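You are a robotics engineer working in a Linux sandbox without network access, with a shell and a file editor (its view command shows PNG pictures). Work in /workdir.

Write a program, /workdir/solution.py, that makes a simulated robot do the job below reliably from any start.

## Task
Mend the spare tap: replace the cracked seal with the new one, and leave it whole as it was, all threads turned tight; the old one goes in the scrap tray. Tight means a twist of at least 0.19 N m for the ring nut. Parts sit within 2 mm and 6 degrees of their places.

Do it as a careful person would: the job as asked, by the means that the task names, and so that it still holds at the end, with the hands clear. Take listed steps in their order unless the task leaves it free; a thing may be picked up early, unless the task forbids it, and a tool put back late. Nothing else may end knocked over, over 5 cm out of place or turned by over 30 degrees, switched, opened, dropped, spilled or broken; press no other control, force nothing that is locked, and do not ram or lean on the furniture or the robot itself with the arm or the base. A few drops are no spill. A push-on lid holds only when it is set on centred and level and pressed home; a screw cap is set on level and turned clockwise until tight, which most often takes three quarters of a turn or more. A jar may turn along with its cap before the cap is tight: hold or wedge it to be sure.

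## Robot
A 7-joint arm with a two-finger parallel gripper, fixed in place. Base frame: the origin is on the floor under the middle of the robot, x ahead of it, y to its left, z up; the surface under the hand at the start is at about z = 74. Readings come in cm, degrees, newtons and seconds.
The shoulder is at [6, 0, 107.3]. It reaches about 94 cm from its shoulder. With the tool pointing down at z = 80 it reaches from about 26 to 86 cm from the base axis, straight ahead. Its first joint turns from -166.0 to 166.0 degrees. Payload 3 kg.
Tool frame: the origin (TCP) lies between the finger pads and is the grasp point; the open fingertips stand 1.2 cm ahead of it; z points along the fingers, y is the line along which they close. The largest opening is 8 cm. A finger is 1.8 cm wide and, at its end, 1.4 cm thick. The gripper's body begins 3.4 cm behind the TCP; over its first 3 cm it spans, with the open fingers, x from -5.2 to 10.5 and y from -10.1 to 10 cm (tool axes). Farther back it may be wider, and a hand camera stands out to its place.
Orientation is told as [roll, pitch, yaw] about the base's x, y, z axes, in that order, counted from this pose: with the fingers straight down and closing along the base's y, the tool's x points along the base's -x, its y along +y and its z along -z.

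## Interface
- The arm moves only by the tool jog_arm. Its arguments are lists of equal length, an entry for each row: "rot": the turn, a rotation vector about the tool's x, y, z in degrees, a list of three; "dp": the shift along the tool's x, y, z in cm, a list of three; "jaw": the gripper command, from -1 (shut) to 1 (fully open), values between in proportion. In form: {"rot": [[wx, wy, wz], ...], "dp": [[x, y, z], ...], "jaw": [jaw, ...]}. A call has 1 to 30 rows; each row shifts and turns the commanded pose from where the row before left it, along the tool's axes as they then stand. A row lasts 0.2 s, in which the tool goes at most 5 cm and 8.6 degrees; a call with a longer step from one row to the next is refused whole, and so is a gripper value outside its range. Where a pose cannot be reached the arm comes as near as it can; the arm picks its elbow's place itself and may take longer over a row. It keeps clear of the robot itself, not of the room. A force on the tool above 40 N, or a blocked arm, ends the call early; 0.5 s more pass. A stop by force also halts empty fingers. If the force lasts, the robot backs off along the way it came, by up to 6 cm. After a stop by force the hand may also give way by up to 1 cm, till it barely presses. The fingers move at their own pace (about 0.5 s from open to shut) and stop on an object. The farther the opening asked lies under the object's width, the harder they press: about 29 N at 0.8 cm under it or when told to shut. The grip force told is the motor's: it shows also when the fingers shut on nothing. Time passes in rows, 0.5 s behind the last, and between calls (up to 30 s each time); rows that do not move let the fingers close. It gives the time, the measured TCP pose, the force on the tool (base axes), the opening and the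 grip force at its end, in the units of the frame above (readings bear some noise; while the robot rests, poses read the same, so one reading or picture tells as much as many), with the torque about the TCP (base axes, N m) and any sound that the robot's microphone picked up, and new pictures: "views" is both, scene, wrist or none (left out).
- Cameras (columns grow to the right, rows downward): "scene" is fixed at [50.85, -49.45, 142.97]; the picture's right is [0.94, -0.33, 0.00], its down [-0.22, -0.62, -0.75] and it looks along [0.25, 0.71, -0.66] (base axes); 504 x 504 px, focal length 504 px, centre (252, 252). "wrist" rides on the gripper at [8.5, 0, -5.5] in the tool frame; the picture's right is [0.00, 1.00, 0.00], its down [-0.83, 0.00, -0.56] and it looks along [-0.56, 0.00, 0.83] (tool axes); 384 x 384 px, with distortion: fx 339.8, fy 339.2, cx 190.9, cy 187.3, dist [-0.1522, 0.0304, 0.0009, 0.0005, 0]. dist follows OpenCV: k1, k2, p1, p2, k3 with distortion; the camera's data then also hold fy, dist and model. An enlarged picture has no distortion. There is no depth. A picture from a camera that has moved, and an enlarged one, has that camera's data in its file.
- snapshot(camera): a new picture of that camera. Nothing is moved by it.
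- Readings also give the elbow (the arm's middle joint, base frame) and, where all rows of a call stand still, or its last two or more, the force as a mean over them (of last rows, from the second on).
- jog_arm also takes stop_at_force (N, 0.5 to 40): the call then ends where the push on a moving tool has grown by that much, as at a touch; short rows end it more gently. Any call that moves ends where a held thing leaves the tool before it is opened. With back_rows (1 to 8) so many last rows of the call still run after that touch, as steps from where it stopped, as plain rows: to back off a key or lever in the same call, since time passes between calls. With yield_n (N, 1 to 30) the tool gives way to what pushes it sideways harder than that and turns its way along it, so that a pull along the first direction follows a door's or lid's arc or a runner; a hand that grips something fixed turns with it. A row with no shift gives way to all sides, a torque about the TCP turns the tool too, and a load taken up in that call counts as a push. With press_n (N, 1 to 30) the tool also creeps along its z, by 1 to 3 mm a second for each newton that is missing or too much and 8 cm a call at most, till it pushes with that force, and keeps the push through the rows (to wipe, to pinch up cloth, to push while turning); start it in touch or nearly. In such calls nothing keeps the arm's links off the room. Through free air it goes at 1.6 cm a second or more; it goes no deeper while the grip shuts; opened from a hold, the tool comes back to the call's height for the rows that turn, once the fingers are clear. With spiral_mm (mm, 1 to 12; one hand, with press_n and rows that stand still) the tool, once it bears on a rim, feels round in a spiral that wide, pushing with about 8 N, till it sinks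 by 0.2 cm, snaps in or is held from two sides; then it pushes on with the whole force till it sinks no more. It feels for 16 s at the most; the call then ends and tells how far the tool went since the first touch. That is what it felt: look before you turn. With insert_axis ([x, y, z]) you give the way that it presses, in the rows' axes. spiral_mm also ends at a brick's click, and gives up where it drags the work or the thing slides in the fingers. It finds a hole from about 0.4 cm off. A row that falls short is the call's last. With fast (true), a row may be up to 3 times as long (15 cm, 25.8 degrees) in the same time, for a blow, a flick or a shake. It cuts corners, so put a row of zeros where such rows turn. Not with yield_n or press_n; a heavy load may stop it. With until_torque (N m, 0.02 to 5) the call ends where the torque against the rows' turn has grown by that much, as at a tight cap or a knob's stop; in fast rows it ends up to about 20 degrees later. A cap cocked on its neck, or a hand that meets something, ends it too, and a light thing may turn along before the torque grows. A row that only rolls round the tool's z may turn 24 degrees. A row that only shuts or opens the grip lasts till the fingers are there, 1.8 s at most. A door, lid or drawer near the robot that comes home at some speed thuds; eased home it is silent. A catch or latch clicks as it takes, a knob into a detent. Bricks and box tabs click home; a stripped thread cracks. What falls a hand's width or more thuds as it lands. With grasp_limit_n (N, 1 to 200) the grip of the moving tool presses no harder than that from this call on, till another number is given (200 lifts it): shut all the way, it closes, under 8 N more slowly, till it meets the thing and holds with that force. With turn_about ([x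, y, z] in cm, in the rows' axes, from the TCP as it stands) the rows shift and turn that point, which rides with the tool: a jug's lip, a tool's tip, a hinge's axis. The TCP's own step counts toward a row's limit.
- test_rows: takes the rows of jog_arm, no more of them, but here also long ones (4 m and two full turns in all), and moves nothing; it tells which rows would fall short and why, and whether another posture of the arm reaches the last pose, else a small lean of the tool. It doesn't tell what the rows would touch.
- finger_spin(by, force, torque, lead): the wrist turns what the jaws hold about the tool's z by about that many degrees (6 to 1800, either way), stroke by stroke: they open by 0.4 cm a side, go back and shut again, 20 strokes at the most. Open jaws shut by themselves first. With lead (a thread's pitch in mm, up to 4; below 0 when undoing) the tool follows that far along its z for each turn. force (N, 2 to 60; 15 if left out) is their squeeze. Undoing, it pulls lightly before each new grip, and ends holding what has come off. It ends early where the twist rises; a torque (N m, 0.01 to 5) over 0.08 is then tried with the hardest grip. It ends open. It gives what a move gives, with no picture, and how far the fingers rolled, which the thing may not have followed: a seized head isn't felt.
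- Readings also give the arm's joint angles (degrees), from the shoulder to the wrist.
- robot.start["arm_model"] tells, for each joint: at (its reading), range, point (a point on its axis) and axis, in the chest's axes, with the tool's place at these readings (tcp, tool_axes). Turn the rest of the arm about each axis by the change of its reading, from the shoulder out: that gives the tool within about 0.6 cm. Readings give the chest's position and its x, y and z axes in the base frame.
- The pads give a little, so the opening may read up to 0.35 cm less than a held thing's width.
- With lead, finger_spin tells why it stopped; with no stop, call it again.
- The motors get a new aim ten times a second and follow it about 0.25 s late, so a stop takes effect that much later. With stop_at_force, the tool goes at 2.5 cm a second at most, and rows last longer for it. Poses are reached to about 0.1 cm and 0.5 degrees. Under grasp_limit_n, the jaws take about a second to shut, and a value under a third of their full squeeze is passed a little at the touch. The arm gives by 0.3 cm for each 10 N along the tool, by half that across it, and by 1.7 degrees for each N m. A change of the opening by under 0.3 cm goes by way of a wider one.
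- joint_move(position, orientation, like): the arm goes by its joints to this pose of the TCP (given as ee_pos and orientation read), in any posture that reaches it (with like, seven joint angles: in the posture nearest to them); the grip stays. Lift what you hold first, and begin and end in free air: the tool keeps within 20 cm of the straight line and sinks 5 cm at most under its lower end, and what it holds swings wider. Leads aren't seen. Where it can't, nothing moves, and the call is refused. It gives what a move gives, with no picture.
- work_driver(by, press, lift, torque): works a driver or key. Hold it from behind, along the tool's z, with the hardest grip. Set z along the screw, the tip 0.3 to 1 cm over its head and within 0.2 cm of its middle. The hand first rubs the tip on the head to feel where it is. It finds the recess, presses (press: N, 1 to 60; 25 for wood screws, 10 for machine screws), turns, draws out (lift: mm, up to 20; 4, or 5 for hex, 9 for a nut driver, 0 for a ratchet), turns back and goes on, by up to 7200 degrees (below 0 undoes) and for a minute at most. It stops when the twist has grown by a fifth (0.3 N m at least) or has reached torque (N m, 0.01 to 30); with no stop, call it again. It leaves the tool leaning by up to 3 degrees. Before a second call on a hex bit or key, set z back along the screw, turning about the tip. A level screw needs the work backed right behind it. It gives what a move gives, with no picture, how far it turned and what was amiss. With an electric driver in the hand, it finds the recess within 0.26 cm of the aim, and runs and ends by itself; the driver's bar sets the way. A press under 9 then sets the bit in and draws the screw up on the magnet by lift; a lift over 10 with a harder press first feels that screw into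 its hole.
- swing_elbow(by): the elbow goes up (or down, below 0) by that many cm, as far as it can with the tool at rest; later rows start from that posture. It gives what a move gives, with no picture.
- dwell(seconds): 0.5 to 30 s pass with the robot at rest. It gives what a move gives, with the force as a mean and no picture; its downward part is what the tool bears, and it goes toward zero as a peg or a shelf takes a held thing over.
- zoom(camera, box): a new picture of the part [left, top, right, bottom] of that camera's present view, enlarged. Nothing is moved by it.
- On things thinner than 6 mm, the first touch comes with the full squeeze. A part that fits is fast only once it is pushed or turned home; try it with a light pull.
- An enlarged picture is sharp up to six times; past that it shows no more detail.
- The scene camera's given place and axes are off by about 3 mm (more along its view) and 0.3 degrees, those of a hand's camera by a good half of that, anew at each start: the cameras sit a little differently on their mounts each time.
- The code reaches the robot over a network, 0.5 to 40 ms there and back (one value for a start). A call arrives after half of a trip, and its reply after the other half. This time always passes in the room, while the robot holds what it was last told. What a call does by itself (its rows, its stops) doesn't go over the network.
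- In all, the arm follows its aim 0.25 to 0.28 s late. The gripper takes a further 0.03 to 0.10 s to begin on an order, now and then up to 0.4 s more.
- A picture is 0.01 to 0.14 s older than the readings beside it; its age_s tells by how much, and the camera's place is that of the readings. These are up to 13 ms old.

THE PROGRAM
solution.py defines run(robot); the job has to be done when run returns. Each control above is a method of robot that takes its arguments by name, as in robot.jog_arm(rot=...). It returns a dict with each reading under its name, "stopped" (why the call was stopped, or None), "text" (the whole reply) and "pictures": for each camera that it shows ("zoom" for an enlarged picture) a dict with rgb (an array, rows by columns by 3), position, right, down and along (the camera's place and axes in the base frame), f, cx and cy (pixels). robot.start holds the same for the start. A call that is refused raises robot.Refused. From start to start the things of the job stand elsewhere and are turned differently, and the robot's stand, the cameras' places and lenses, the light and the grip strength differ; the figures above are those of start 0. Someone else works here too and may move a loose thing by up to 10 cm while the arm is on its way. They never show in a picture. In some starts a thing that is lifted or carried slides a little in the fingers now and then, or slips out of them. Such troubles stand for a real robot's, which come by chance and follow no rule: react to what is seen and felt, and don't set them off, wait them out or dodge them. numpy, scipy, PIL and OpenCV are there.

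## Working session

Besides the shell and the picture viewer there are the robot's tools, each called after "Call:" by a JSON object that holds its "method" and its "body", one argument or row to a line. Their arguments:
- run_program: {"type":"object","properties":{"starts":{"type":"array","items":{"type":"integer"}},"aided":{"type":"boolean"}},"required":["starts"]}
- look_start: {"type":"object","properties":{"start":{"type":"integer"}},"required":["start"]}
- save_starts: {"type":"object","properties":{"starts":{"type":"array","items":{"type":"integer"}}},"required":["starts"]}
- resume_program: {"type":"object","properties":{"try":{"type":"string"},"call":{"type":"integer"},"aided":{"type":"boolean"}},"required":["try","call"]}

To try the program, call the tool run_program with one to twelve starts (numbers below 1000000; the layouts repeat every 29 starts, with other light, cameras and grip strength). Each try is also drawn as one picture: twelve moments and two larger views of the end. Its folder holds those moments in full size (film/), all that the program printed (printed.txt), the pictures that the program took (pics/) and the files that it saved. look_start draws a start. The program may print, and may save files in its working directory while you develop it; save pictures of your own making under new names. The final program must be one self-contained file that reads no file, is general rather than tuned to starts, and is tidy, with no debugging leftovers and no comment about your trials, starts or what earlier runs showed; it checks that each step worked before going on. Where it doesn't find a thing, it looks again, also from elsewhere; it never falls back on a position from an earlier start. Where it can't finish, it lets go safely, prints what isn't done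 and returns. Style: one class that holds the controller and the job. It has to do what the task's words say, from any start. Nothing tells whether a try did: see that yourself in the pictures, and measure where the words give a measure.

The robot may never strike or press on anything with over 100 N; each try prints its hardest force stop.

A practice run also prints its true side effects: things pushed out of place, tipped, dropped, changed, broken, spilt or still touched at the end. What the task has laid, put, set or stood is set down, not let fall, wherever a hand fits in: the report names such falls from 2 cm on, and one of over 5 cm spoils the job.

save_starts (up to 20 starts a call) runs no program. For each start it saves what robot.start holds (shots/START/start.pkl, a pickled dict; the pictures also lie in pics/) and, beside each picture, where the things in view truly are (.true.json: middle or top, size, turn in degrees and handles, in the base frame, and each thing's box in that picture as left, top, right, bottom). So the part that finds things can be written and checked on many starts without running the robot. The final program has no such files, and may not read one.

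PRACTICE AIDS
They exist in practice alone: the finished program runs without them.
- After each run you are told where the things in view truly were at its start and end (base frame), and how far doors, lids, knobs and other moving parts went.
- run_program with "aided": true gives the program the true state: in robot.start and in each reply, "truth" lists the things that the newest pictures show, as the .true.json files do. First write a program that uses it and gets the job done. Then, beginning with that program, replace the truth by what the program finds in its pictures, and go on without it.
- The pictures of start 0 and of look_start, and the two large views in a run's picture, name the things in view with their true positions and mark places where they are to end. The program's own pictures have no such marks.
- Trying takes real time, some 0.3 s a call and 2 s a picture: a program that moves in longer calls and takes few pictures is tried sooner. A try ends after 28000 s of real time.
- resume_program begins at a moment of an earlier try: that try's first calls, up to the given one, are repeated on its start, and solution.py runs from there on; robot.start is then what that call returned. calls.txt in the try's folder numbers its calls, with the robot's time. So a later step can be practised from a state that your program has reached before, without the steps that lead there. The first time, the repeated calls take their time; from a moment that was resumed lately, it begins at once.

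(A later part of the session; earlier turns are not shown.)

```bash
cd /workdir && sed -n 1,420p src/e_class.py
```

```text
# ---------------------------------------------------------------- the robot at work

class TapMender:
    """Drives the arm and does the job. A step that goes wrong raises RuntimeError; the hand is
    then emptied safely and the step begins again by looking where things are."""

    def __init__(self, robot):
        self.robot = robot
        model, chest = robot.start['arm_model'], np.array(robot.start['chest position'])
        self.home = np.radians(model['at'])
        self.limits = np.radians(model['range'])
        self.joint_points = np.array(model['point']) + chest
        self.joint_axes = np.array(model['axis']) / np.linalg.norm(model['axis'], axis=1, keepdims=True)
        self.home_tool = np.array(model['tcp']) + chest, Rotation.from_matrix(np.transpose(model['tool_axes'])).as_matrix()
        self.shoulder = self.joint_points[0]

        self.table = TABLE_GUESS
        self.mount = np.zeros(6)        # the hand camera's shift and turn from its given place
        self.offsets = []               # the TCP as the camera's place gives it, less the TCP as read
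        self.offset = np.zeros(3)
        self.jaw = 1.0
        self.poses = {}                 # where the things were last seen or put
        self.lost = set()               # the parts that are not where they were
        self.dressed = True             # whether the glide ring is known to lie squarely on the spout
        self.held = None                # the name of the thing in the hand
        self.grip = None                # the opening that it is held at
        self.in_hand = None             # its pose in the tool frame
        self.bare = None                # map cells seen as bare table
        self.kept_free = []             # tool poses that nothing may be parked in the way of
        self.strange = None             # heights of the things that are not of this job
        self.litter = []                # places where a hunt saw something lying
        self.read(robot.start)

    # ---- arm model

    def forward(self, joints):
        """The tool's pose, and a point on each joint's axis and its direction."""
        spin, shift, points, axes = LEVEL, np.zeros(3), [], []
        turns = Rotation.from_rotvec(self.joint_axes * (joints - self.home)[:, None]).as_matrix()
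        for point, axis, step in zip(self.joint_points, self.joint_axes, turns):
            points.append(spin @ point + shift)
            axes.append(spin @ axis)
            shift, spin = shift + spin @ (point - step @ point), spin @ step
        return spin @ self.home_tool[0] + shift, spin @ self.home_tool[1], np.array(points), np.array(axes)

    def solve(self, p, R, seed):
        """(strain, joints) for a tool pose, starting from the seed posture; strain is infinite if there is none."""
        joints, middle, half = np.array(seed), self.limits.mean(axis=1), np.ptp(self.limits, axis=1) / 2
        for count in range(60):
            tcp, axes, points, directions = self.forward(joints)
            error = np.r_[(p - tcp) / 30, Rotation.from_matrix(R @ axes.T).as_rotvec()]
            if count >= 25 and abs(error).max() < 1e-3:
                low_wrist = max(0, self.table + 11 - points[5, 2])
                return np.sum(((joints - middle) / half) ** 8) + 0.2 * joints[2] ** 2 + 0.2 * low_wrist, joints
            jacobian = np.r_[np.cross(directions, tcp - points).T / 30, directions.T]
            inverse = jacobian.T @ np.linalg.inv(jacobian @ jacobian.T + 1e-3 * np.eye(6))
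            ease = -0.4 * ((joints - middle) / half) ** 7
            ease[2] -= 0.15 * joints[2]
            step = inverse @ error + (count < 25) * (ease - inverse @ jacobian @ ease)
            joints = np.clip(joints + step * 0.4 / max(0.4, abs(step).max()), *self.limits.T)
        return np.inf, joints

    def posture(self, p, R):
        """The least strained posture for a tool pose."""
        wrists = ((0, -150), (0, -45), (0, 60), (-100, -40), (100, 30))
        seeds = [np.radians([self.bearing(p), 25, 0, 105, roll, 55, twist]) for roll, twist in wrists]
        return min((self.solve(p, R, seed) for seed in seeds), key=lambda found: found[0])

    def bearing(self, point):
        return azimuth_of(point - self.shoulder)

    # ---- motion

    def read(self, reply):
        self.reply = reply
        self.p = np.array(reply['ee_pos']) + self.offset
        self.R = turn('xyz', reply['orientation']) @ TOOL_DOWN
        self.joints = np.radians(reply['joint angles'])
        self.width = reply['width']

    def jog(self, spins, shifts, **options):
        """Runs rows, in as many calls as they need. Returns whether they all ran."""
        for first in range(0, len(spins), 30):
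            rot, dp = (np.array(rows[first:first + 30], float).tolist() for rows in (spins, shifts))
            self.read(self.robot.jog_arm(rot=rot, dp=dp, jaw=[self.jaw] * len(rot), **options))
            self.check_grip()
            if self.reply['stopped']:
                return False
        return True

    def check_grip(self):
        if self.held and self.width < self.grip - 0.7:
            name, (origin, axes) = self.held, self.held_pose()
            self.held, self.poses[name] = None, (at_height(origin, self.table), turn('z', azimuth_of(axes[:, 0])))
            self.lose(name)
            raise RuntimeError(f'the {name} left the fingers')

    def lose(self, name):
        self.lost.add(name)
        self.dressed &= name != 'spout'

    def rest(self, rows=3):
        self.jog(np.zeros((rows, 3)), np.zeros((rows, 3)))

    def line(self, p, R, step, spin=8.0, eased=True, rest=0, **options):
        """A straight move, at most step cm a row. Returns whether it ran to its end."""
        shift, rotvec = p - self.p, Rotation.from_matrix(self.R.T @ R).as_rotvec(degrees=True)
        count = max(1, int(np.ceil(max(np.linalg.norm(shift) / step, np.linalg.norm(rotvec) / spin) * (1.5 if eased else 1))))
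        done = np.linspace(0, 1, count + 1)
        if eased:
            done = done * done * (3 - 2 * done)
        axes = self.R @ Rotation.from_rotvec(np.outer(done, rotvec), degrees=True).as_matrix()
        parts = np.r_[np.diff(done), np.zeros(rest)][:, None]
        shifts = np.r_[shift @ axes[:-1], np.zeros((rest, 3))]
        return self.jog(rotvec * parts, shifts * parts, **options)

    def move(self, p, R, step=4.5, **options):
        if not self.line(p, R, step, **options):
            raise RuntimeError(f"the arm was stopped on its way ({self.reply['stopped']})")

    def settle(self, p, R, within=0.05):
        """Takes up what is left of the way to a pose; the last bit by halves, as the joints stick."""
        for _ in range(5):
            off = p - self.p
            if abs(off).max() < within and angle_between(self.R, R) < 10 * within:
                return
            self.move(p - np.clip(0.4 * off, -0.06, 0.06), R, 2.0)
        if np.linalg.norm(self.p - p) > 0.4 or angle_between(self.R, R) > 2.5:
            raise RuntimeError('the arm cannot reach its place')

    def feel(self, p, R, force, step=0.5):
        """Moves slowly and stops at a touch. Returns whether there was one."""
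        return not self.line(p, R, step, eased=False, stop_at_force=force)

    def give_way(self):
        """Shifts the tool away from whatever pushes it sideways. Returns whether something did."""
        self.rest()
        for count in range(4):
            push = at_height(self.reply['mean force'], 0)
            size = np.linalg.norm(push)
            if size < 1.5:
                return count > 0
            self.move(self.p + push * (1 / STIFFNESS + 0.015 / size), self.R, rest=3)
        return True

    def rise(self, z):
        if self.p[2] < z - 0.5:
            self.move(at_height(self.p, z), self.R, 3.0 if self.held else 4.5)

    def travel(self, p, R):
        """Takes the tool over the top of everything and straight down to a pose."""
        if np.linalg.norm((p - self.p)[:2]) > 1.5 or angle_between(self.R, R) > 10:
            top = at_height(p, max(p[2], self.table + (22.5 if self.held == 'spout' else 21.5)))
            if not (self.needs_swing(top, R) and self.swing_over(p, R)):
                self.rise(min(top[2], self.table + 22.5))
                self.move(top, R, 3.5 if self.held else 4.5)
                if not self.arrived(top, R) and not (self.held != 'spout' and self.swing_over(p, R)):
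                    raise RuntimeError('the arm cannot reach its place')
        self.move(p, R, rest=2)

    def arrived(self, p, R):
        return np.linalg.norm(self.p - p) < 1.2 and angle_between(self.R, R) < 5

    def needs_swing(self, p, R):
        """Whether to go by the joints. The spout never does: its glide ring lies loose on it."""
        if self.held in (None, 'spout'):
            return self.held is None
        return angle_between(self.R, R) > 70 or abs(self.posture(p, R)[1] - self.joints)[4] > np.radians(100)

    def swing_over(self, p, R):
        """Goes by the joints to a good posture high over p. Returns whether it could."""
        self.rise(self.table + 25)
        for height in self.table + np.array([25, 29, 33]):
            top = at_height(p, max(p[2], height))
            strain, joints = self.posture(top, R)
            if strain == np.inf:
                return False
            path = [self.forward(q)[:2] for q in np.linspace(self.joints, joints, 15)]
            if min((hand_points(8) @ axes.T + tcp)[:, 2].min() for tcp, axes in path) > self.table + DOTS_TOP + 2.5:
                break
            self.rise(height + 4)
        orientation = Rotation.from_matrix(R @ TOOL_DOWN).as_euler('xyz', degrees=True)
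        try:
            self.read(self.robot.joint_move(position=(top - self.offset).tolist(), orientation=orientation.tolist(),
                                            like=np.degrees(joints).tolist()))
        except self.robot.Refused:
            return False
        self.check_grip()
        if self.reply['stopped']:
            raise RuntimeError(f"the arm was stopped on its way ({self.reply['stopped']})")
        return True

    def open(self, opening=8.0):
        self.held, self.jaw = None, min(1.0, opening / 4 - 1)
        if abs(self.width - opening) > 0.15:
            self.rest(1)

    def squeeze(self, force):
        self.jaw = -1.0
        self.jog([(0, 0, 0)], [(0, 0, 0)], grasp_limit_n=force)

    # ---- looking

    def view(self, picture, on_hand=True):
        """A picture with its camera, the hand camera's mount being allowed for."""
        origin = np.array(picture['position'], float)
        axes = Rotation.from_matrix(np.transpose([picture['right'], picture['down'], picture['along']])).as_matrix()
        view = dict(rgb=picture['rgb'], origin=origin, axes=axes, dist=picture.get('dist', np.zeros(5)),
                    focal=np.array([picture['f'], picture.get('fy', picture['f'])]),
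                    centre=np.array([picture['cx'], picture['cy']]))
        return self.remounted(view, self.mount) if on_hand else view

    @staticmethod
    def remounted(view, mount):
        return dict(view, origin=view['origin'] + view['axes'] @ mount[:3],
                    axes=view['axes'] @ Rotation.from_rotvec(mount[3:], degrees=True).as_matrix())

    def hand_view(self, reply, kind):
        picture = reply['pictures'][kind]
        self.offsets.append(picture['position'] - self.R @ CAMERA - self.reply['ee_pos'])
        self.offset = np.median(self.offsets, axis=0)
        self.read(self.reply)
        return self.view(picture)

    def photo(self):
        return self.hand_view(self.robot.snapshot(camera='wrist'), 'wrist')

    def close_up(self, point, radius):
        """An enlarged picture of the hand camera round a point."""
        axes = self.R @ np.transpose([(0, 1, 0), np.cross(SIGHT, (0, 1, 0)), SIGHT])
        camera = dict(self.view(self.robot.start['pictures']['wrist']), origin=self.p + self.R @ CAMERA, axes=axes)
        size = len(camera['rgb'])
        half = int(np.clip(radius * camera['focal'][0] / np.linalg.norm(point - camera['origin']), size / 12, size / 2))
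        x, y = np.clip(project(camera, point), half, size - half).astype(int).tolist()
        return self.hand_view(self.robot.zoom(camera='wrist', box=[x - half, y - half, x + half, y + half]), 'zoom')

    def look_from(self, point, distance, swing=0.0):
        """Points the hand camera steeply at a point, from that far. Whatever is not known may be a
        wall, so the hand keeps from over it if it can."""
        walls, choices = distance_from(self.strange > 0), []
        for tilt, aside in product((-15, 0, 15, 30), (swing, -swing, swing / 2, -swing / 2)):
            R = hand(self.bearing(point) + aside, tilt)
            p = point - R @ (CAMERA + distance * SIGHT)
            p[2] = max(p[2], self.table + 25)
            gap = walls[cells(placed(hand_points(8), (p, R)))].min()
            choices.append((min(gap, 6) - tilt / 15 - (aside != swing) - 2 * (abs(aside) < abs(swing)), p, R))
        choices.sort(key=lambda choice: -choice[0])
        self.travel(*next(((p, R) for _, p, R in choices if self.posture(p, R)[0] < 1), choices[0][1:]))

    # ---- the room

    def heights(self, without=()):
        """The room map: how high things stand over the table, cell by cell."""
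        heights = self.strange
        for name, pose in self.poses.items():
            if name != self.held and name not in {*without, *self.lost} and not ('body' in without and self.on_tap(name)):
                for corners in corners_of(name, pose):
                    heights = fill_hull(heights, corners, corners[:, 2].max() - self.table)
        return heights

    def clearance(self, p, R, opening=8.0, without=()):
        """The sideways gap between the hand and the room, for one TCP place or for many."""
        skin, heights = hand_points(opening) @ R.T, self.heights(without)
        places = np.asarray(p)
        levels = np.floor(2 * (skin[:, 2] + places[..., 2].min() - self.table - 0.3)) / 2
        levels = np.clip(np.where(levels > 4, levels // 2 * 2, levels), 0, 40)
        gaps = [distance_from(heights > level)[cells(places[..., None, :] + skin[levels == level])].min(axis=-1)
                for level in np.unique(levels)]
        return np.min(gaps, axis=0)

    def map_room(self, views):
        """Marks all that was never seen as bare table, and is no thing of the job, as tall."""
        bare = np.max([to_map(view, table_mask(view), self.table) for view in views], axis=0) > 0.5
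        self.strange = 0 * self.strange
        known = distance_from(self.heights() > 0) < 2.0
        labels = cv2.connectedComponents((bare | known).astype(np.uint8), connectivity=4)[1]
        top = labels == labels[cells(self.poses['body'][0])]
        places = np.stack(np.meshgrid(GRID, GRID, indexing='ij'), axis=-1)
        stand = circle(30, 0)[:, 0]
        air = (fill_hull(self.strange, np.r_[places[top], stand[:, :2]], 1) > 0) \
            & (distance_from(fill_hull(self.strange, places[top], 1) > 0) > -1.5)
        unknown = cv2.morphologyEx((~top & ~air).astype(np.uint8), cv2.MORPH_OPEN, np.ones((5, 5))) > 0
        self.bare = (top | ~air) & ~unknown
        self.strange = unknown * (11 - 1.2 * distance_from(unknown))

    def roomiest(self, choices, opening, without):
        """Of some (cost, TCP, axes), the reachable tool pose with the most room for the hand."""
        merits = [min(self.clearance(p, R, opening, without), 4) - cost for cost, p, R in choices]
        best, most = None, -np.inf
        for index in np.argsort(merits)[::-1]:
            if merits[index] <= most:
                break
            _, p, R = choices[index]
            merit = merits[index] - 2 * max(self.posture(p + lift * UP, R)[0] for lift in (0, 14))
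            if merit > most:
                best, most = (p, R), merit
        if best is None:
            raise RuntimeError('the arm cannot reach its place')
        return best

    def slanted_grips(self, centre, tilt, reach, swings=range(-165, 181, 15)):
        """Choices of a slanted hand with its TCP at reach (along the fingers' bearing, up) from centre."""
        bearing = self.bearing(centre)
        return [(abs(wrap(swing + 50)) / 100, centre + reach[0] * heading(bearing + swing) + reach[1] * UP,
                 side_hand(bearing + swing, tilt)) for swing in swings]

    def shaft_grip(self):
        """The nearly level hand that holds a seal in its seat."""
        choices = self.slanted_grips(self.seat('old seal')[0], 70, (-0.47, 0.87), range(-90, 91, 15))
        return self.roomiest(choices, 8, ('body',))

    def tray_grip(self):
        """The hand that lowers a seal, taken from its seat, into the tray."""
        return self.roomiest(self.slanted_grips(self.poses['tray'][0], 35, (-0.3, 2.9)), 6.3, ('tray',))

    def table_grip(self, name):
        """The tool pose that takes a part where it lies."""
        origin, axes = self.poses[name]
        grasp = np.array(PARTS[name]['grasp'], float)
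        if name in ('lever', 'spout'):
            return origin + axes @ grasp, axes @ (hand(180) if name == 'lever' else hand(0, -16))
        if 'seal' in name:
            choices = self.slanted_grips(origin, 45, grasp[::2])
        else:
            choices = [(abs(swing - 45) / 150, origin + grasp, hand(self.bearing(origin) + swing))
                       for swing in range(-45, 136, 15)]
        return self.roomiest(choices, self.opening(name), (name,))

    @staticmethod
    def opening(name):
        return PARTS[name]['width'] + (3.5 if name == 'spout' else 1.9)

    def roomy_place(self, options, all_round=False):
        """Of some (cost, ground plan, tool poses) for the held part, all told from a spot on the table, the
        index of the best and a bare spot for it, out of the way of the hand's work on the seals.
        With all_round, the hand should be able to come to the spot turned any way."""
        taken = self.heights()
        openness = all_round * np.minimum(distance_from(taken > 5), 14)
        for spot in self.litter:
            taken = fill_hull(taken, spot + circle(4, 0)[:, 0], 1)
        for p, R in self.kept_free:
            skin = hand_points(8) @ R.T + p
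            taken = fill_hull(taken, skin[skin[:, 2] < self.table + BOXES[self.held][-1][3] + 2], 1)
        free = distance_from((taken > 0) | ~self.bare)
        offsets = np.array([(x, y, 0) for x in range(-44, 45, 2) for y in range(-44, 45, 2)])
        spots, choices = self.poses['body'][0] + offsets, []
        reach = np.linalg.norm((spots - self.shoulder)[:, :2], axis=1)
        remote = np.linalg.norm(offsets, axis=1) / 15 + np.maximum(abs(reach - 57) - 11, 0) / 4
        for option, (cost, plan, tools) in enumerate(options):
            room = free[cells(spots[:, None] + plan)].min(axis=1)
            gap = np.min([self.clearance(spots + p, R) for p, R in tools], axis=0)
            merit = np.minimum(room, 4) + np.minimum(gap, 4) + openness[cells(spots)] - remote - cost
            for index in np.argsort(-merit)[:4]:
                strain = max(self.solve(spots[index] + p, R, self.joints)[0] for p, R in tools)
                if room[index] > 1 and strain < np.inf:
                    choices.append((merit[index] - 2 * strain, option, spots[index]))
        if not choices:
            raise RuntimeError(f'there is no room to lay the {self.held} down')
        return max(choices, key=lambda choice: choice[0])[1:]

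    def parking_place(self):
        """A pose on the table for the held part. A seal in a nearly level hand is set on its edge."""
        slant = np.degrees(np.arccos(-self.in_hand[1][2, 2]))
        attitude, swings = turn('y', 45 - slant) if slant > 50 else LEVEL, range(-60, 61, 20)
        azimuth = azimuth_of(self.held_pose()[1][:, 0])
        poses = [(depth_of(self.held, attitude) * UP, turn('z', azimuth + swing) @ attitude) for swing in swings]
        option, spot = self.roomy_place([(abs(swing) / 80, placed(footprint(self.held), pose), [self.tool_for(pose)])
                                         for swing, pose in zip(swings, poses)], self.held == 'spout' and not self.dressed)
        return spot + poses[option][0], poses[option][1]

    # ---- finding things

    def seat(self, name):
        origin, axes = self.poses['body']
        return origin + PARTS[name]['seat'] * UP, axes

    def on_tap(self, name):
        return name not in self.lost and np.linalg.norm((self.poses[name][0] - self.poses['body'][0])[:2]) < 1.5

    def held_pose(self):
        return self.p + self.R @ self.in_hand[0], self.R @ self.in_hand[1]

    def tool_for(self, pose):
        """The tool pose that brings the held part to a pose."""
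        R = pose[1] @ self.in_hand[1].T
        return pose[0] - R @ self.in_hand[0], R

    def spot(self, views):
        """The tray's likeliest pose and the tap's likeliest poses, roughly, from wide views."""
        bare = dark = red = 0
        for view in views:
            table, colour = table_mask(view), log_colour(view, 1.0)
            if table.any():
                r, g, b = np.moveaxis(colour - np.median(colour[table], axis=0), 2, 0)
                grey = (g < -0.25) & (abs(r - g - 0.1) < 0.3) & (abs(b - g - 0.15) < 0.3)
                bare = np.maximum(bare, to_map(view, table, self.table))
                dark = np.maximum(dark, to_map(view, grey, self.table + PLATE_TOP))
                red = np.maximum(red, to_map(view, (r - g > 0.6) & (g - b < 0.25), self.table + 1.5))
        tray = best_rectangles(red * (1 - bare), bare, 13, 11, 1)[0]
        plates = best_rectangles(dark * (1 - bare), bare, 12, 16, 4)
        plates.sort(key=lambda plate: max(0, np.linalg.norm(plate[0] - tray[0]) - 28) / 40 * (tray[2] > 0.2) - plate[2])
        poses = [(at_height(centre, self.table), turn('z', angle)) for centre, angle, _ in [tray] + plates]
        return poses[0] if tray[2] > 0.2 else None, poses[1:]

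    def overview(self, bearing, swings):
        """Pictures from high up round a bearing, and one of the fixed camera."""
        views = []
        for swing in swings:
            self.travel(at_height(self.shoulder + 40 * heading(bearing + swing), self.table + 50), hand(bearing + 0.9 * swing))
            views.append(self.photo())
        return views + [self.view(self.robot.snapshot(camera='scene')['pictures']['scene'], on_hand=False)]

    def find_tap(self):
        self.poses, self.strange = {}, np.zeros((len(GRID), len(GRID)), np.float32)
        views = [self.view(self.robot.snapshot(camera='scene')['pictures']['scene'], on_hand=False), self.photo()]
        views = self.overview(self.bearing(self.spot(views)[1][0][0]), (20, -5, -32))
        tray, plates = self.spot(views)
        if tray is None:
            raise RuntimeError('the scrap tray is not to be seen')
        for (origin, _), swing in [(plate, swing) for plate in plates[:3] for swing in (0, 50)]:
```

```bash
cd /workdir && sed -n 420,830p src/e_class.py
```

```text
        for (origin, _), swing in [(plate, swing) for plate in plates[:3] for swing in (0, 50)]:
            top = origin + DOTS_TOP * UP
            self.look_from(top, 24, swing)
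            lever = self.lever_from_dots(self.close_up(top, 7), origin + PARTS['lever']['seat'] * UP, 5)
            if lever:
                break
        else:
            raise RuntimeError('the tap is not to be seen')
        self.poses = {'tray': tray, 'body': (at_height(lever[0], self.table), lever[1])}
        views.append(self.photo())
        self.calibrate()
        views.append(self.photo())
        self.poses.update({name: self.seat(name) for name in ('old seal', 'spout', 'nut', 'cover', 'lever')})
        self.track_plate(views[-1])
        self.survey = views

    def calibrate(self):
        """Finds the hand camera's mount and the height of the table from many views of the lever's dots."""
        origin, axes = self.poses['body']
        bearing, self.mount, sightings = self.bearing(origin), np.zeros(6), []
        dots = origin + np.array([(0, -DOT_GAP / 2, DOTS_TOP), (0, DOT_GAP / 2, DOTS_TOP)]) @ axes.T
        for swing, outward, sideways, place in CALIBRATION_VIEWS:
            R = turn('z', bearing) @ turn('xy', (sideways, -outward)) @ hand(swing)
            p = dots.mean(axis=0) - R @ place
            if self.posture(p, R)[0] > 1:
                continue
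            self.move(p, R, rest=4)
            view = self.close_up(dots.mean(axis=0), 2.2)
            seen = find_dots(view, dots.mean(axis=0), 2)
            if seen is not None:
                sightings.append((view, project(view, seen)))
        if len(sightings) < 5:
            raise RuntimeError("the lever's dots were seen too seldom")

        def misfit(x):
            errors = [x[6:] / (0.2, 0.2, 0.5, 0.2, 0.2, 0.2), [(np.linalg.norm(x[:3] - x[3:6]) - DOT_GAP) / 0.01]]
            for view, pixels in sightings:
                off = project(self.remounted(view, x[6:]), x[:6].reshape(2, 3)) - pixels
                errors.append(off.ravel() * np.linalg.norm(x[:3] - view['origin']) / view['focal'][0] / 0.015)
            return np.concatenate(errors)

        fit = least_squares(misfit, np.r_[dots.ravel(), self.mount], loss='soft_l1', f_scale=2)
        if np.percentile(abs(fit.fun), 80) > 3:
            raise RuntimeError('the views of the lever do not agree')
        red, blue, self.mount = np.split(fit.x, [3, 6])
        self.table = (red[2] + blue[2]) / 2 - DOTS_TOP
        axes = turn('z', azimuth_of(blue - red) - 90)
        self.poses['body'] = at_height((red + blue) / 2 - LEVER_TOP * np.radians(LEVER_SAG) * axes[:, 0], self.table), axes
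        self.calibration = fit

    def plan_room(self):
        """Finds the new seal, maps the room and keeps the places of the seals' moves free."""
        tap, tray = self.poses['body'][0], self.poses['tray'][0]
        views = self.survey[:3]
        for centre, swing in ((tray, 20), (tap, -30), (2 * tray - tap, 20), (None, 0)):
            pose = next(filter(None, map(self.spot_new_seal, views)), None)
            if pose:
                break
            if centre is None:
                raise RuntimeError('the new seal is not to be seen')
            self.look_from(centre, 48, swing)
            views = [self.photo()]
            self.survey += views
        self.poses['new seal'] = pose
        self.map_room(self.survey)
        self.kept_free = [self.shaft_grip(), self.tray_grip(), self.table_grip('new seal')]

    def spot_new_seal(self, view):
        """The rough pose of the blue ring on the table, in a wide view; or None."""
        table = table_mask(view)
        for pose in search_outline([view], RING[::3], (self.poses['body'][0], LEVEL), LEVEL, (46, 46, 0, 0, 0, 0), (0.46,) * 6, 6):
            pose = search_outline([view], RING, pose, LEVEL, (0.5, 0.5, 0, 0, 0, 0), (0.1,) * 6)[0]
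            lying = sample(table, project(view, pose[0] + circle(5, 0)[:, 0])).mean() > 0.3
            if lying and right_colour('new seal', view, face_of('new seal', pose)) > 0.35:
                return pose

    def track_plate(self, view):
        """Follows the tap if it has been pushed or turned. Returns whether its plate was seen."""
        old = self.poses['body']
        for reach, step, least in ((0.6, 0.15, 0.4), (12, 0.4, 0.55)):
            pose = search_outline([view], PLATE, old, LEVEL, (reach, reach, 0, 0, 0, 4 + 2 * reach), (step, step, 0, 0, 0, 2))[0]
            pose, share = fit_outline([view], unhidden(PLATE, view, pose, pose[0]), pose, LEVEL, (0.3, 0.3, 0, 0, 0, 2))
            if share > least:
                self.shift_tap((pose[0] if np.linalg.norm(pose[0] - old[0]) > 0.5 else old[0], pose[1]))
                return True
        return False

    def shift_tap(self, pose):
        origin, axes = self.poses['body']
        spin = turn('z', azimuth_of(pose[1][:, 0]) - azimuth_of(axes[:, 0]))
        for name in [name for name in self.poses if self.on_tap(name)]:
            self.poses[name] = pose[0] + self.poses[name][0] - origin, spin @ self.poses[name][1]

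    def inspect_tap(self, azimuth=None):
        """Hovers over the tap, measures where it stands and returns a close picture of it."""
        for attempt in range(3):
            origin = self.poses['body'][0]
            R = hand(self.bearing(origin) + 45 - 50 * attempt if azimuth is None or attempt else azimuth)
            self.travel(origin + 23 * UP, R)
            if not self.track_plate(self.photo()):
                self.look_from(origin, 42, 30 * attempt)
                self.track_plate(self.photo())
            elif np.linalg.norm(self.poses['body'][0] - origin) < 2:
                body = self.poses['body']
                view = self.close_up(body[0] + (DOTS_TOP if self.on_tap('lever') else 12.5) * UP, 4.5)
                if not self.on_tap('lever'):
                    pose = search_outline([view], CORE, body, LEVEL, (0.6, 0.6, 0, 0, 0, 0), (0.05,) * 6)[0]
                    pose, share = fit_outline([view], STEM, pose, LEVEL, (0.2, 0.2, 0, 0, 0, 0))
                    if share > 0.6:
                        self.shift_tap(pose)
                return view
        raise RuntimeError('the tap is not to be seen')

    @staticmethod
    def lever_from_dots(view, origin, reach):
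        """The pose of the lever, if its dots are seen, standing within reach of origin at its height."""
        dots = find_dots(view, origin + LEVER_TOP * UP, reach)
        if dots is not None:
            return at_height(dots.mean(axis=0), origin[2]), turn('z', azimuth_of(dots[1] - dots[0]) - 90)

    def recognise(self, name, view, pose, reach=1.5):
        """The pose of an upright part within reach of pose, at its height; or None."""
        if name == 'lever':
            found = self.lever_from_dots(view, pose[0], reach + 1)
            found = found and search_outline([view], LEVER, found, LEVEL, (0, 0, 0, 0, 0, 8), (0.03, 0, 0, 0, 0, 0.4))[0]
            return found and fit_outline([view], LEVER, found, LEVEL, (0.1, 0.1, 0, 0, 0, 1))[0]
        edges = PARTS[name]['edges']
        found = search_outline([view], edges, pose, LEVEL, (reach, reach, 0, 0, 0, 0), (0.1,) * 6)[0]
        found, share = fit_outline([view], edges, found, LEVEL, (0.1, 0.1, 0, 0, 0, 0))
        if share > 0.65 and right_colour(name, view, face_of(name, found)) > 0.55:
            return found

    def recognise_on_tap(self, name, view):
        """The pose of a part if it is the topmost on the tap, in or over its seat; or None."""
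        tap, (origin, axes) = self.poses['body'][0], self.seat(name)
        if name == 'lever':
            found = self.recognise(name, view, (origin, axes), 0.5)
            return found and (found[0] - LEVER_TOP * np.radians(LEVER_SAG) * found[1][:, 0], found[1] @ turn('y', LEVER_SAG))
        edges = unhidden(PARTS[name]['edges'], view, (origin, axes), tap)
        rise = 0.9 if name in ('nut', 'cover') else 0.2
        found = search_outline([view], edges, (origin + 2 / 3 * rise * UP, axes), LEVEL, (0, 0, rise, 0, 0, 0), (0.1,) * 6)[0]
        found, share = fit_outline([view], edges, found, LEVEL, (0.05, 0.05, 0.1, 0, 0, 0))
        face = placed(unhidden(circle(*PARTS[name]['face']), view, found, tap)[:, 0], found)
        if share > (0.3 if 'seal' in name else 0.52) and right_colour(name, view, face) > 0.75:
            return found

    def new_things(self, view):
        """Places in a wide view where the table was bare and is so no more, with no known thing in the way."""
        covered, skin = np.uint8(~table_mask(view, 0.0015)), hand_points(self.width)[:16]
        known = [box for name, pose in self.poses.items() if name not in self.lost for box in corners_of(name, pose, 0.8)]
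        for corners in known + [placed(skin[side * skin[:, 1] > 0], (self.p, self.R)) for side in (-1, 1)]:
            cv2.fillConvexPoly(covered, cv2.convexHull(project(view, corners).astype(np.int32)), 0)
        fresh = (to_map(view, covered, self.table + 1) > 0.5) & (distance_from(~self.bare) > 1)
        count, labels = cv2.connectedComponents(cv2.morphologyEx(np.uint8(fresh), cv2.MORPH_OPEN, np.ones((3, 3))))
        blobs = [GRID[np.argwhere(labels == label)] for label in range(1, count)]
        return [at_height(cv2.minAreaRect(np.float32(blob))[0], self.table) for blob in blobs if 6 < len(blob) * CELL ** 2 < 200]

    def examine(self, name, spot, reach, least):
        """Whether a lost part is seen lying, in any attitude, within reach of a spot."""
        views = []
        for swing in (0, 80):
            self.look_from(spot, 28, swing)
            views.append(self.close_up(spot + UP, size_of(name) / 2 + reach))
        pose = best_match(name, views, [(spot, turn('xy', rest)) for rest in RESTS.get(name, [(0, 0)])], (reach, 0), least)
        if pose:
            self.poses[name] = pose
            self.lost.discard(name)
        return bool(pose)

    def hunt(self, name):
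        """Looks for a part that is not where it was: round that place, on the tap's plate and in the tray, then farther off."""
        self.lose(name)
        last, tap, tray = (at_height(self.poses[thing][0], self.table) for thing in (name, 'body', 'tray'))
        around, tried = [tap + 25 * heading(self.bearing(tap) + aside) for aside in (180, 120, 240, 60, 300)], []
        for centre in [last] + [place for place in around if self.strange[cells(place)] < 15]:
            self.look_from(centre, 48, 20)
            self.litter = sorted(self.new_things(self.photo()), key=lambda spot: np.linalg.norm(spot - last))
            for spot in self.litter[:3]:
                if np.linalg.norm(spot[:2]) < 92 and all(np.linalg.norm(spot - other) > 3 for other in tried):
                    tried.append(spot)
                    if self.examine(name, spot, 4, 0.35):
                        self.litter = [other for other in self.litter if other is not spot]
                        return
            if centre is last and any(self.examine(name, spot, 6, 0.42) for spot in (tray + 0.4 * UP, tap + PLATE_TOP * UP)):
                return
        raise RuntimeError(f'the {name} is not to be seen')

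    def aim_pipe(self, view, reach):
        """Measures which way the spout points, within reach degrees of what was thought."""
        pose = search_outline([view], PIPE, self.poses['spout'], LEVEL, (0, 0, 0, 0, 0, reach), (0.1, 0, 0, 0, 0, 1))[0]
        self.poses['spout'] = fit_outline([view], PIPE, pose, LEVEL, (0, 0, 0, 0, 0, 1))[0]

    def confirm(self, name):
        """Whether a loose part is seen near where it should be; its pose is then brought up to date."""
        view = self.close_up(self.poses[name][0] + BOXES[name][0][3] * UP, 5)
        found = self.recognise(name, view, self.poses[name])
        if found:
            self.poses[name] = found
            if name == 'spout':
                self.aim_pipe(view, 25)
        return bool(found)

    def seen_on_tap(self, name):
        """Whether a part is the topmost on the tap; its pose is then brought up to date."""
        origin, axes = self.poses['body']
        first = azimuth_of(axes[:, 0]) + 180 if name == 'lever' else self.bearing(origin) + 45
        views = []
        for azimuth in (first, self.bearing(origin) - 20, self.bearing(origin) + 110):
            view = self.inspect_tap(azimuth)
            if 'seal' in name:
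                view = self.close_up(self.seat(name)[0] + UP, 4.5)
            found = self.recognise_on_tap(name, view)
            if found:
                self.poses[name] = found
                if name == 'spout':
                    self.dressed = True
                    self.aim_pipe(self.photo(), 180)
                return True
            views.append(self.photo())
        return self.caught_on_tap(name, views[1:])

    def caught_on_tap(self, name, views):
        """Whether a part hangs on the tap at any height, maybe askew."""
        low, (origin, axes) = PARTS[name]['seat'], self.poses['body']
        half = (PARTS[name]['entry'] + 0.6 - low) / 2
        found = best_match(name, views, [(origin + (low + half) * UP, axes)], (0 if size_of(name) > 6 else 0.9, half), 0.35)
        if found and np.linalg.norm((found[0] - origin)[:2]) < 1.5:
            self.poses[name] = found
            self.dressed &= name != 'spout'
            return True
        return False

    def locate(self, name):
        """Makes sure where a part is that was last known on the tap, or is lost."""
        if name not in self.lost and not self.on_tap(name):
            return
        near = np.linalg.norm((self.poses[name][0] - self.poses['body'][0])[:2]) < 8
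        if not (near and self.seen_on_tap(name)):
            self.hunt(name)
        self.lost.discard(name)

    # ---- handling

    def come_down(self, name, p, R, without):
        """Brings the fingers straight down round a part."""
        gap = 1.5 if self.clearance(p, R, self.width, without) > 1.5 else 18
        self.move(p + min(self.p[2] - p[2], gap + BOXES[name][0][3]) * UP, R)
        self.settle(at_height(p, self.p[2]), R, 0.15)
        if self.feel(p, R, 8) and self.p[2] > p[2] + 0.2:
            raise RuntimeError(f'the hand met something on its way down to the {name}')
        self.settle(p, R, 0.06)

    def grasp(self, name, p, R, without):
        self.open(8 if self.on_tap(name) and 'seal' in name else self.opening(name))
        self.come_down(name, p, R, without)
        self.squeeze(PARTS[name]['squeeze'])
        self.take_hold(name)

    def check_width(self, name, width):
        self.grip = self.width
        if abs(self.width - width) > 0.35:
            raise RuntimeError(f'the fingers shut to {self.width:.1f} cm instead of on the {name}')

    def take_hold(self, name):
        self.check_width(name, PARTS[name]['width'])
        origin, axes = self.poses[name]
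        if name not in ('lever', 'spout'):
            axes = turn('z', azimuth_of(self.R[:, 1]) - 90)
        self.held, self.in_hand = name, (self.R.T @ (origin - self.p) * (1, 0, 1), self.R.T @ axes)

    def measure_hold(self):
        """Sees how the held part sits in the fingers."""
        name, pose = self.held, self.held_pose()
        edges = PARTS[name].get('held', PARTS[name]['edges'])
        view = self.photo() if name in ('lever', 'spout') else self.close_up(pose[0] + UP, 3.6)
        frame = turn('z', azimuth_of(self.R[:, 1]) - 90)
        spread, least = (0.1, 0.05, 0.3, 0.5, 2, name == 'lever'), 0.35
        if name != 'lever':
            found = search_outline([view], edges, pose, frame, (0.8, 0, 1.0, 0, 15, 0), (0.1, 0.1, 0.1, 0, 3, 0))[0]
        elif abs(search_outline([view], DOTS, pose, frame, (0, 0.08, 1, 0, 0, 0), (0.04,) * 6)[0][0][2] - pose[0][2]) < 0.18:
            found, spread, least = pose, (0.005, 0.05, 0.005, 0.3, 0.1, 1), 0.15
        else:
            origin, axes = search_outline([view], DOTS, pose, frame, (1, 0.08, 1, 0, 0, 0), (0.04,) * 6)[0]
            top, axes = search_outline([view], shifted(LEVER, -LEVER_TOP * UP), (origin + LEVER_TOP * axes[:, 2], axes), frame,
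                                       (0, 0, 0, 0, 20, 6), (0.03, 0, 0, 0, 0.5, 0.5))[0]
            found = top - LEVER_TOP * axes[:, 2], axes
        found, share = fit_outline([view], edges, found, frame, spread)
        if share < least:
            raise RuntimeError(f'the {name} is not seen as it should sit in the fingers')
        self.in_hand = self.R.T @ (found[0] - self.p), self.R.T @ found[1]

    def pick_up(self, name):
        """Takes a loose part from wherever it lies now, after setting it right if need be."""
        hunted = False
        for _ in range(10):
            if name in self.lost:
                self.hunt(name)
                hunted = True
            elif lean_of(self.poses[name][1]) > 135:
                self.turn_over(name)
            elif lean_of(self.poses[name][1]) > 45:
                self.topple(name)
            elif name == 'spout' and not self.dressed:
                self.dress_spout()
            else:
                self.reach_for(name, hunted)
            if self.held:
                return
        raise RuntimeError(f'the {name} could not be picked up')

    def approach(self, name, p, R, opening):
        """Hovers over a grip on a loose part and returns True; but if the hand has no room there,
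        the part is moved aside instead."""
        if self.clearance(p, R, opening, (name,)) < 0:
            self.move_aside(name)
            return False
        self.open(opening)
        self.travel(p + (8 if self.clearance(p + 8 * UP, R) > 1.5 else 18) * UP, R)
        return True

    def reach_for(self, name, hunted):
        """Looks at an upright part from over its grip and takes it if it is there. One just found
        by a hunt may lie too askew to be known from that one view."""
        p, R = self.table_grip(name)
        before = self.poses[name][0]
        if not self.approach(name, p, R, self.opening(name)):
            return
        if not self.confirm(name) and not hunted:
            self.lose(name)
        elif np.linalg.norm(self.poses[name][0] - before) < 1:
            p, R = self.table_grip(name) if name in ('lever', 'spout') else (p + self.poses[name][0] - before, R)
            self.grasp(name, p, R, (name,))

    def held_height(self):
        return self.held_pose()[0][2] - self.table

    def slide_to(self, height, force, step):
        """Moves the held part up or down the tap, giving way sideways. Returns whether nothing stopped it."""
        for _ in range(5):
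            if not self.feel(self.p + (height - self.held_height()) * UP, self.R, force, step):
                return True
            if not self.give_way():
                break
        return False

    def lift_off(self):
        """Draws the held part straight up until it is clear of the stem."""
        if self.held_height() < STEM_TOP + 0.5 and not any(self.slide_to(STEM_TOP + 1, 9, 0.5) for _ in range(3)):
            raise RuntimeError(f'the {self.held} sticks on the tap')

    def release(self, opening):
        """Opens the fingers and draws the hand up."""
        name, self.poses[self.held] = self.held, self.held_pose()
        self.open(opening)
        self.move(self.p + 8 * UP, self.R, 2.2, rest=1)
        return name

    def park(self):
        """Sets the held part down on a free place of the table."""
        for _ in range(3):
            spot, axes = self.parking_place()
            p, R = self.tool_for((spot, axes))
            self.travel(p + 6 * UP, R)
            doubt = 2 if self.held == 'spout' and not self.dressed else 0.8
            if doubt < 1:
                self.measure_hold()
            p, R = self.tool_for((spot, axes))
            if not self.feel(p + doubt * UP, R, 5) and self.feel(p - doubt * UP, R, 4, 0.15):
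                break
            self.strange = fill_hull(self.strange, spot + circle(6, 0)[:, 0], 11)
        else:
            raise RuntimeError(f'no free place was found for the {self.held}')
        name = self.release(self.opening(self.held))
        self.poses[name] = at_height(self.poses[name][0], self.table), turn('z', azimuth_of(axes[:, 0]))
        if doubt > 1 or not self.confirm(name):
            self.hunt(name)

    def lower_onto_tap(self, axes, depth):
        """Threads the held part over the shaft until its underside is depth over the table, or
        rests on something that near to it. Where it catches, it is tried a little to the side."""
        part = PARTS[self.held]

        def tool_at(height, aside=(0, 0)):
            return self.tool_for((self.poses['body'][0] + axes @ (*aside, height), axes))

        self.travel(*tool_at(STEM_TOP + 2))
        self.measure_hold()
        self.settle(*tool_at(STEM_TOP + 0.8), 0.1)
        if part['entry'] < STEM_TOP and self.feel(*tool_at(part['entry'] + 0.6), 6, 0.4):
            raise RuntimeError(f'the {self.held} met the top of the tap')
        for aside in NUDGES:
            self.settle(*tool_at(part['entry'] + 0.4, aside))
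            if self.slide_to(max(depth, part['entry'] - 2), 6, 0.2) and depth < part['entry'] - 2:
                self.give_way()
                self.slide_to(depth, 7, 0.4)
            if self.held_height() < depth + 0.3:
                return
            self.slide_to(part['entry'] + 0.6, 9, 0.5)
            self.measure_hold()
        self.dressed &= self.held != 'spout'
        raise RuntimeError(f'the {self.held} does not go down on the tap')

    def press_home(self, force, doubt=0.25):
        """Sets the held part, which is just over its seat, firmly down on it."""
        seat = PARTS[self.held]['seat']
        for _ in range(3):
            if self.slide_to(seat - 0.6 - doubt, force, 0.12):
                raise RuntimeError(f'no seat is felt under the {self.held}')
            if self.held_height() < seat + doubt:
                return
        raise RuntimeError(f'the {self.held} stands proud of its seat')
```

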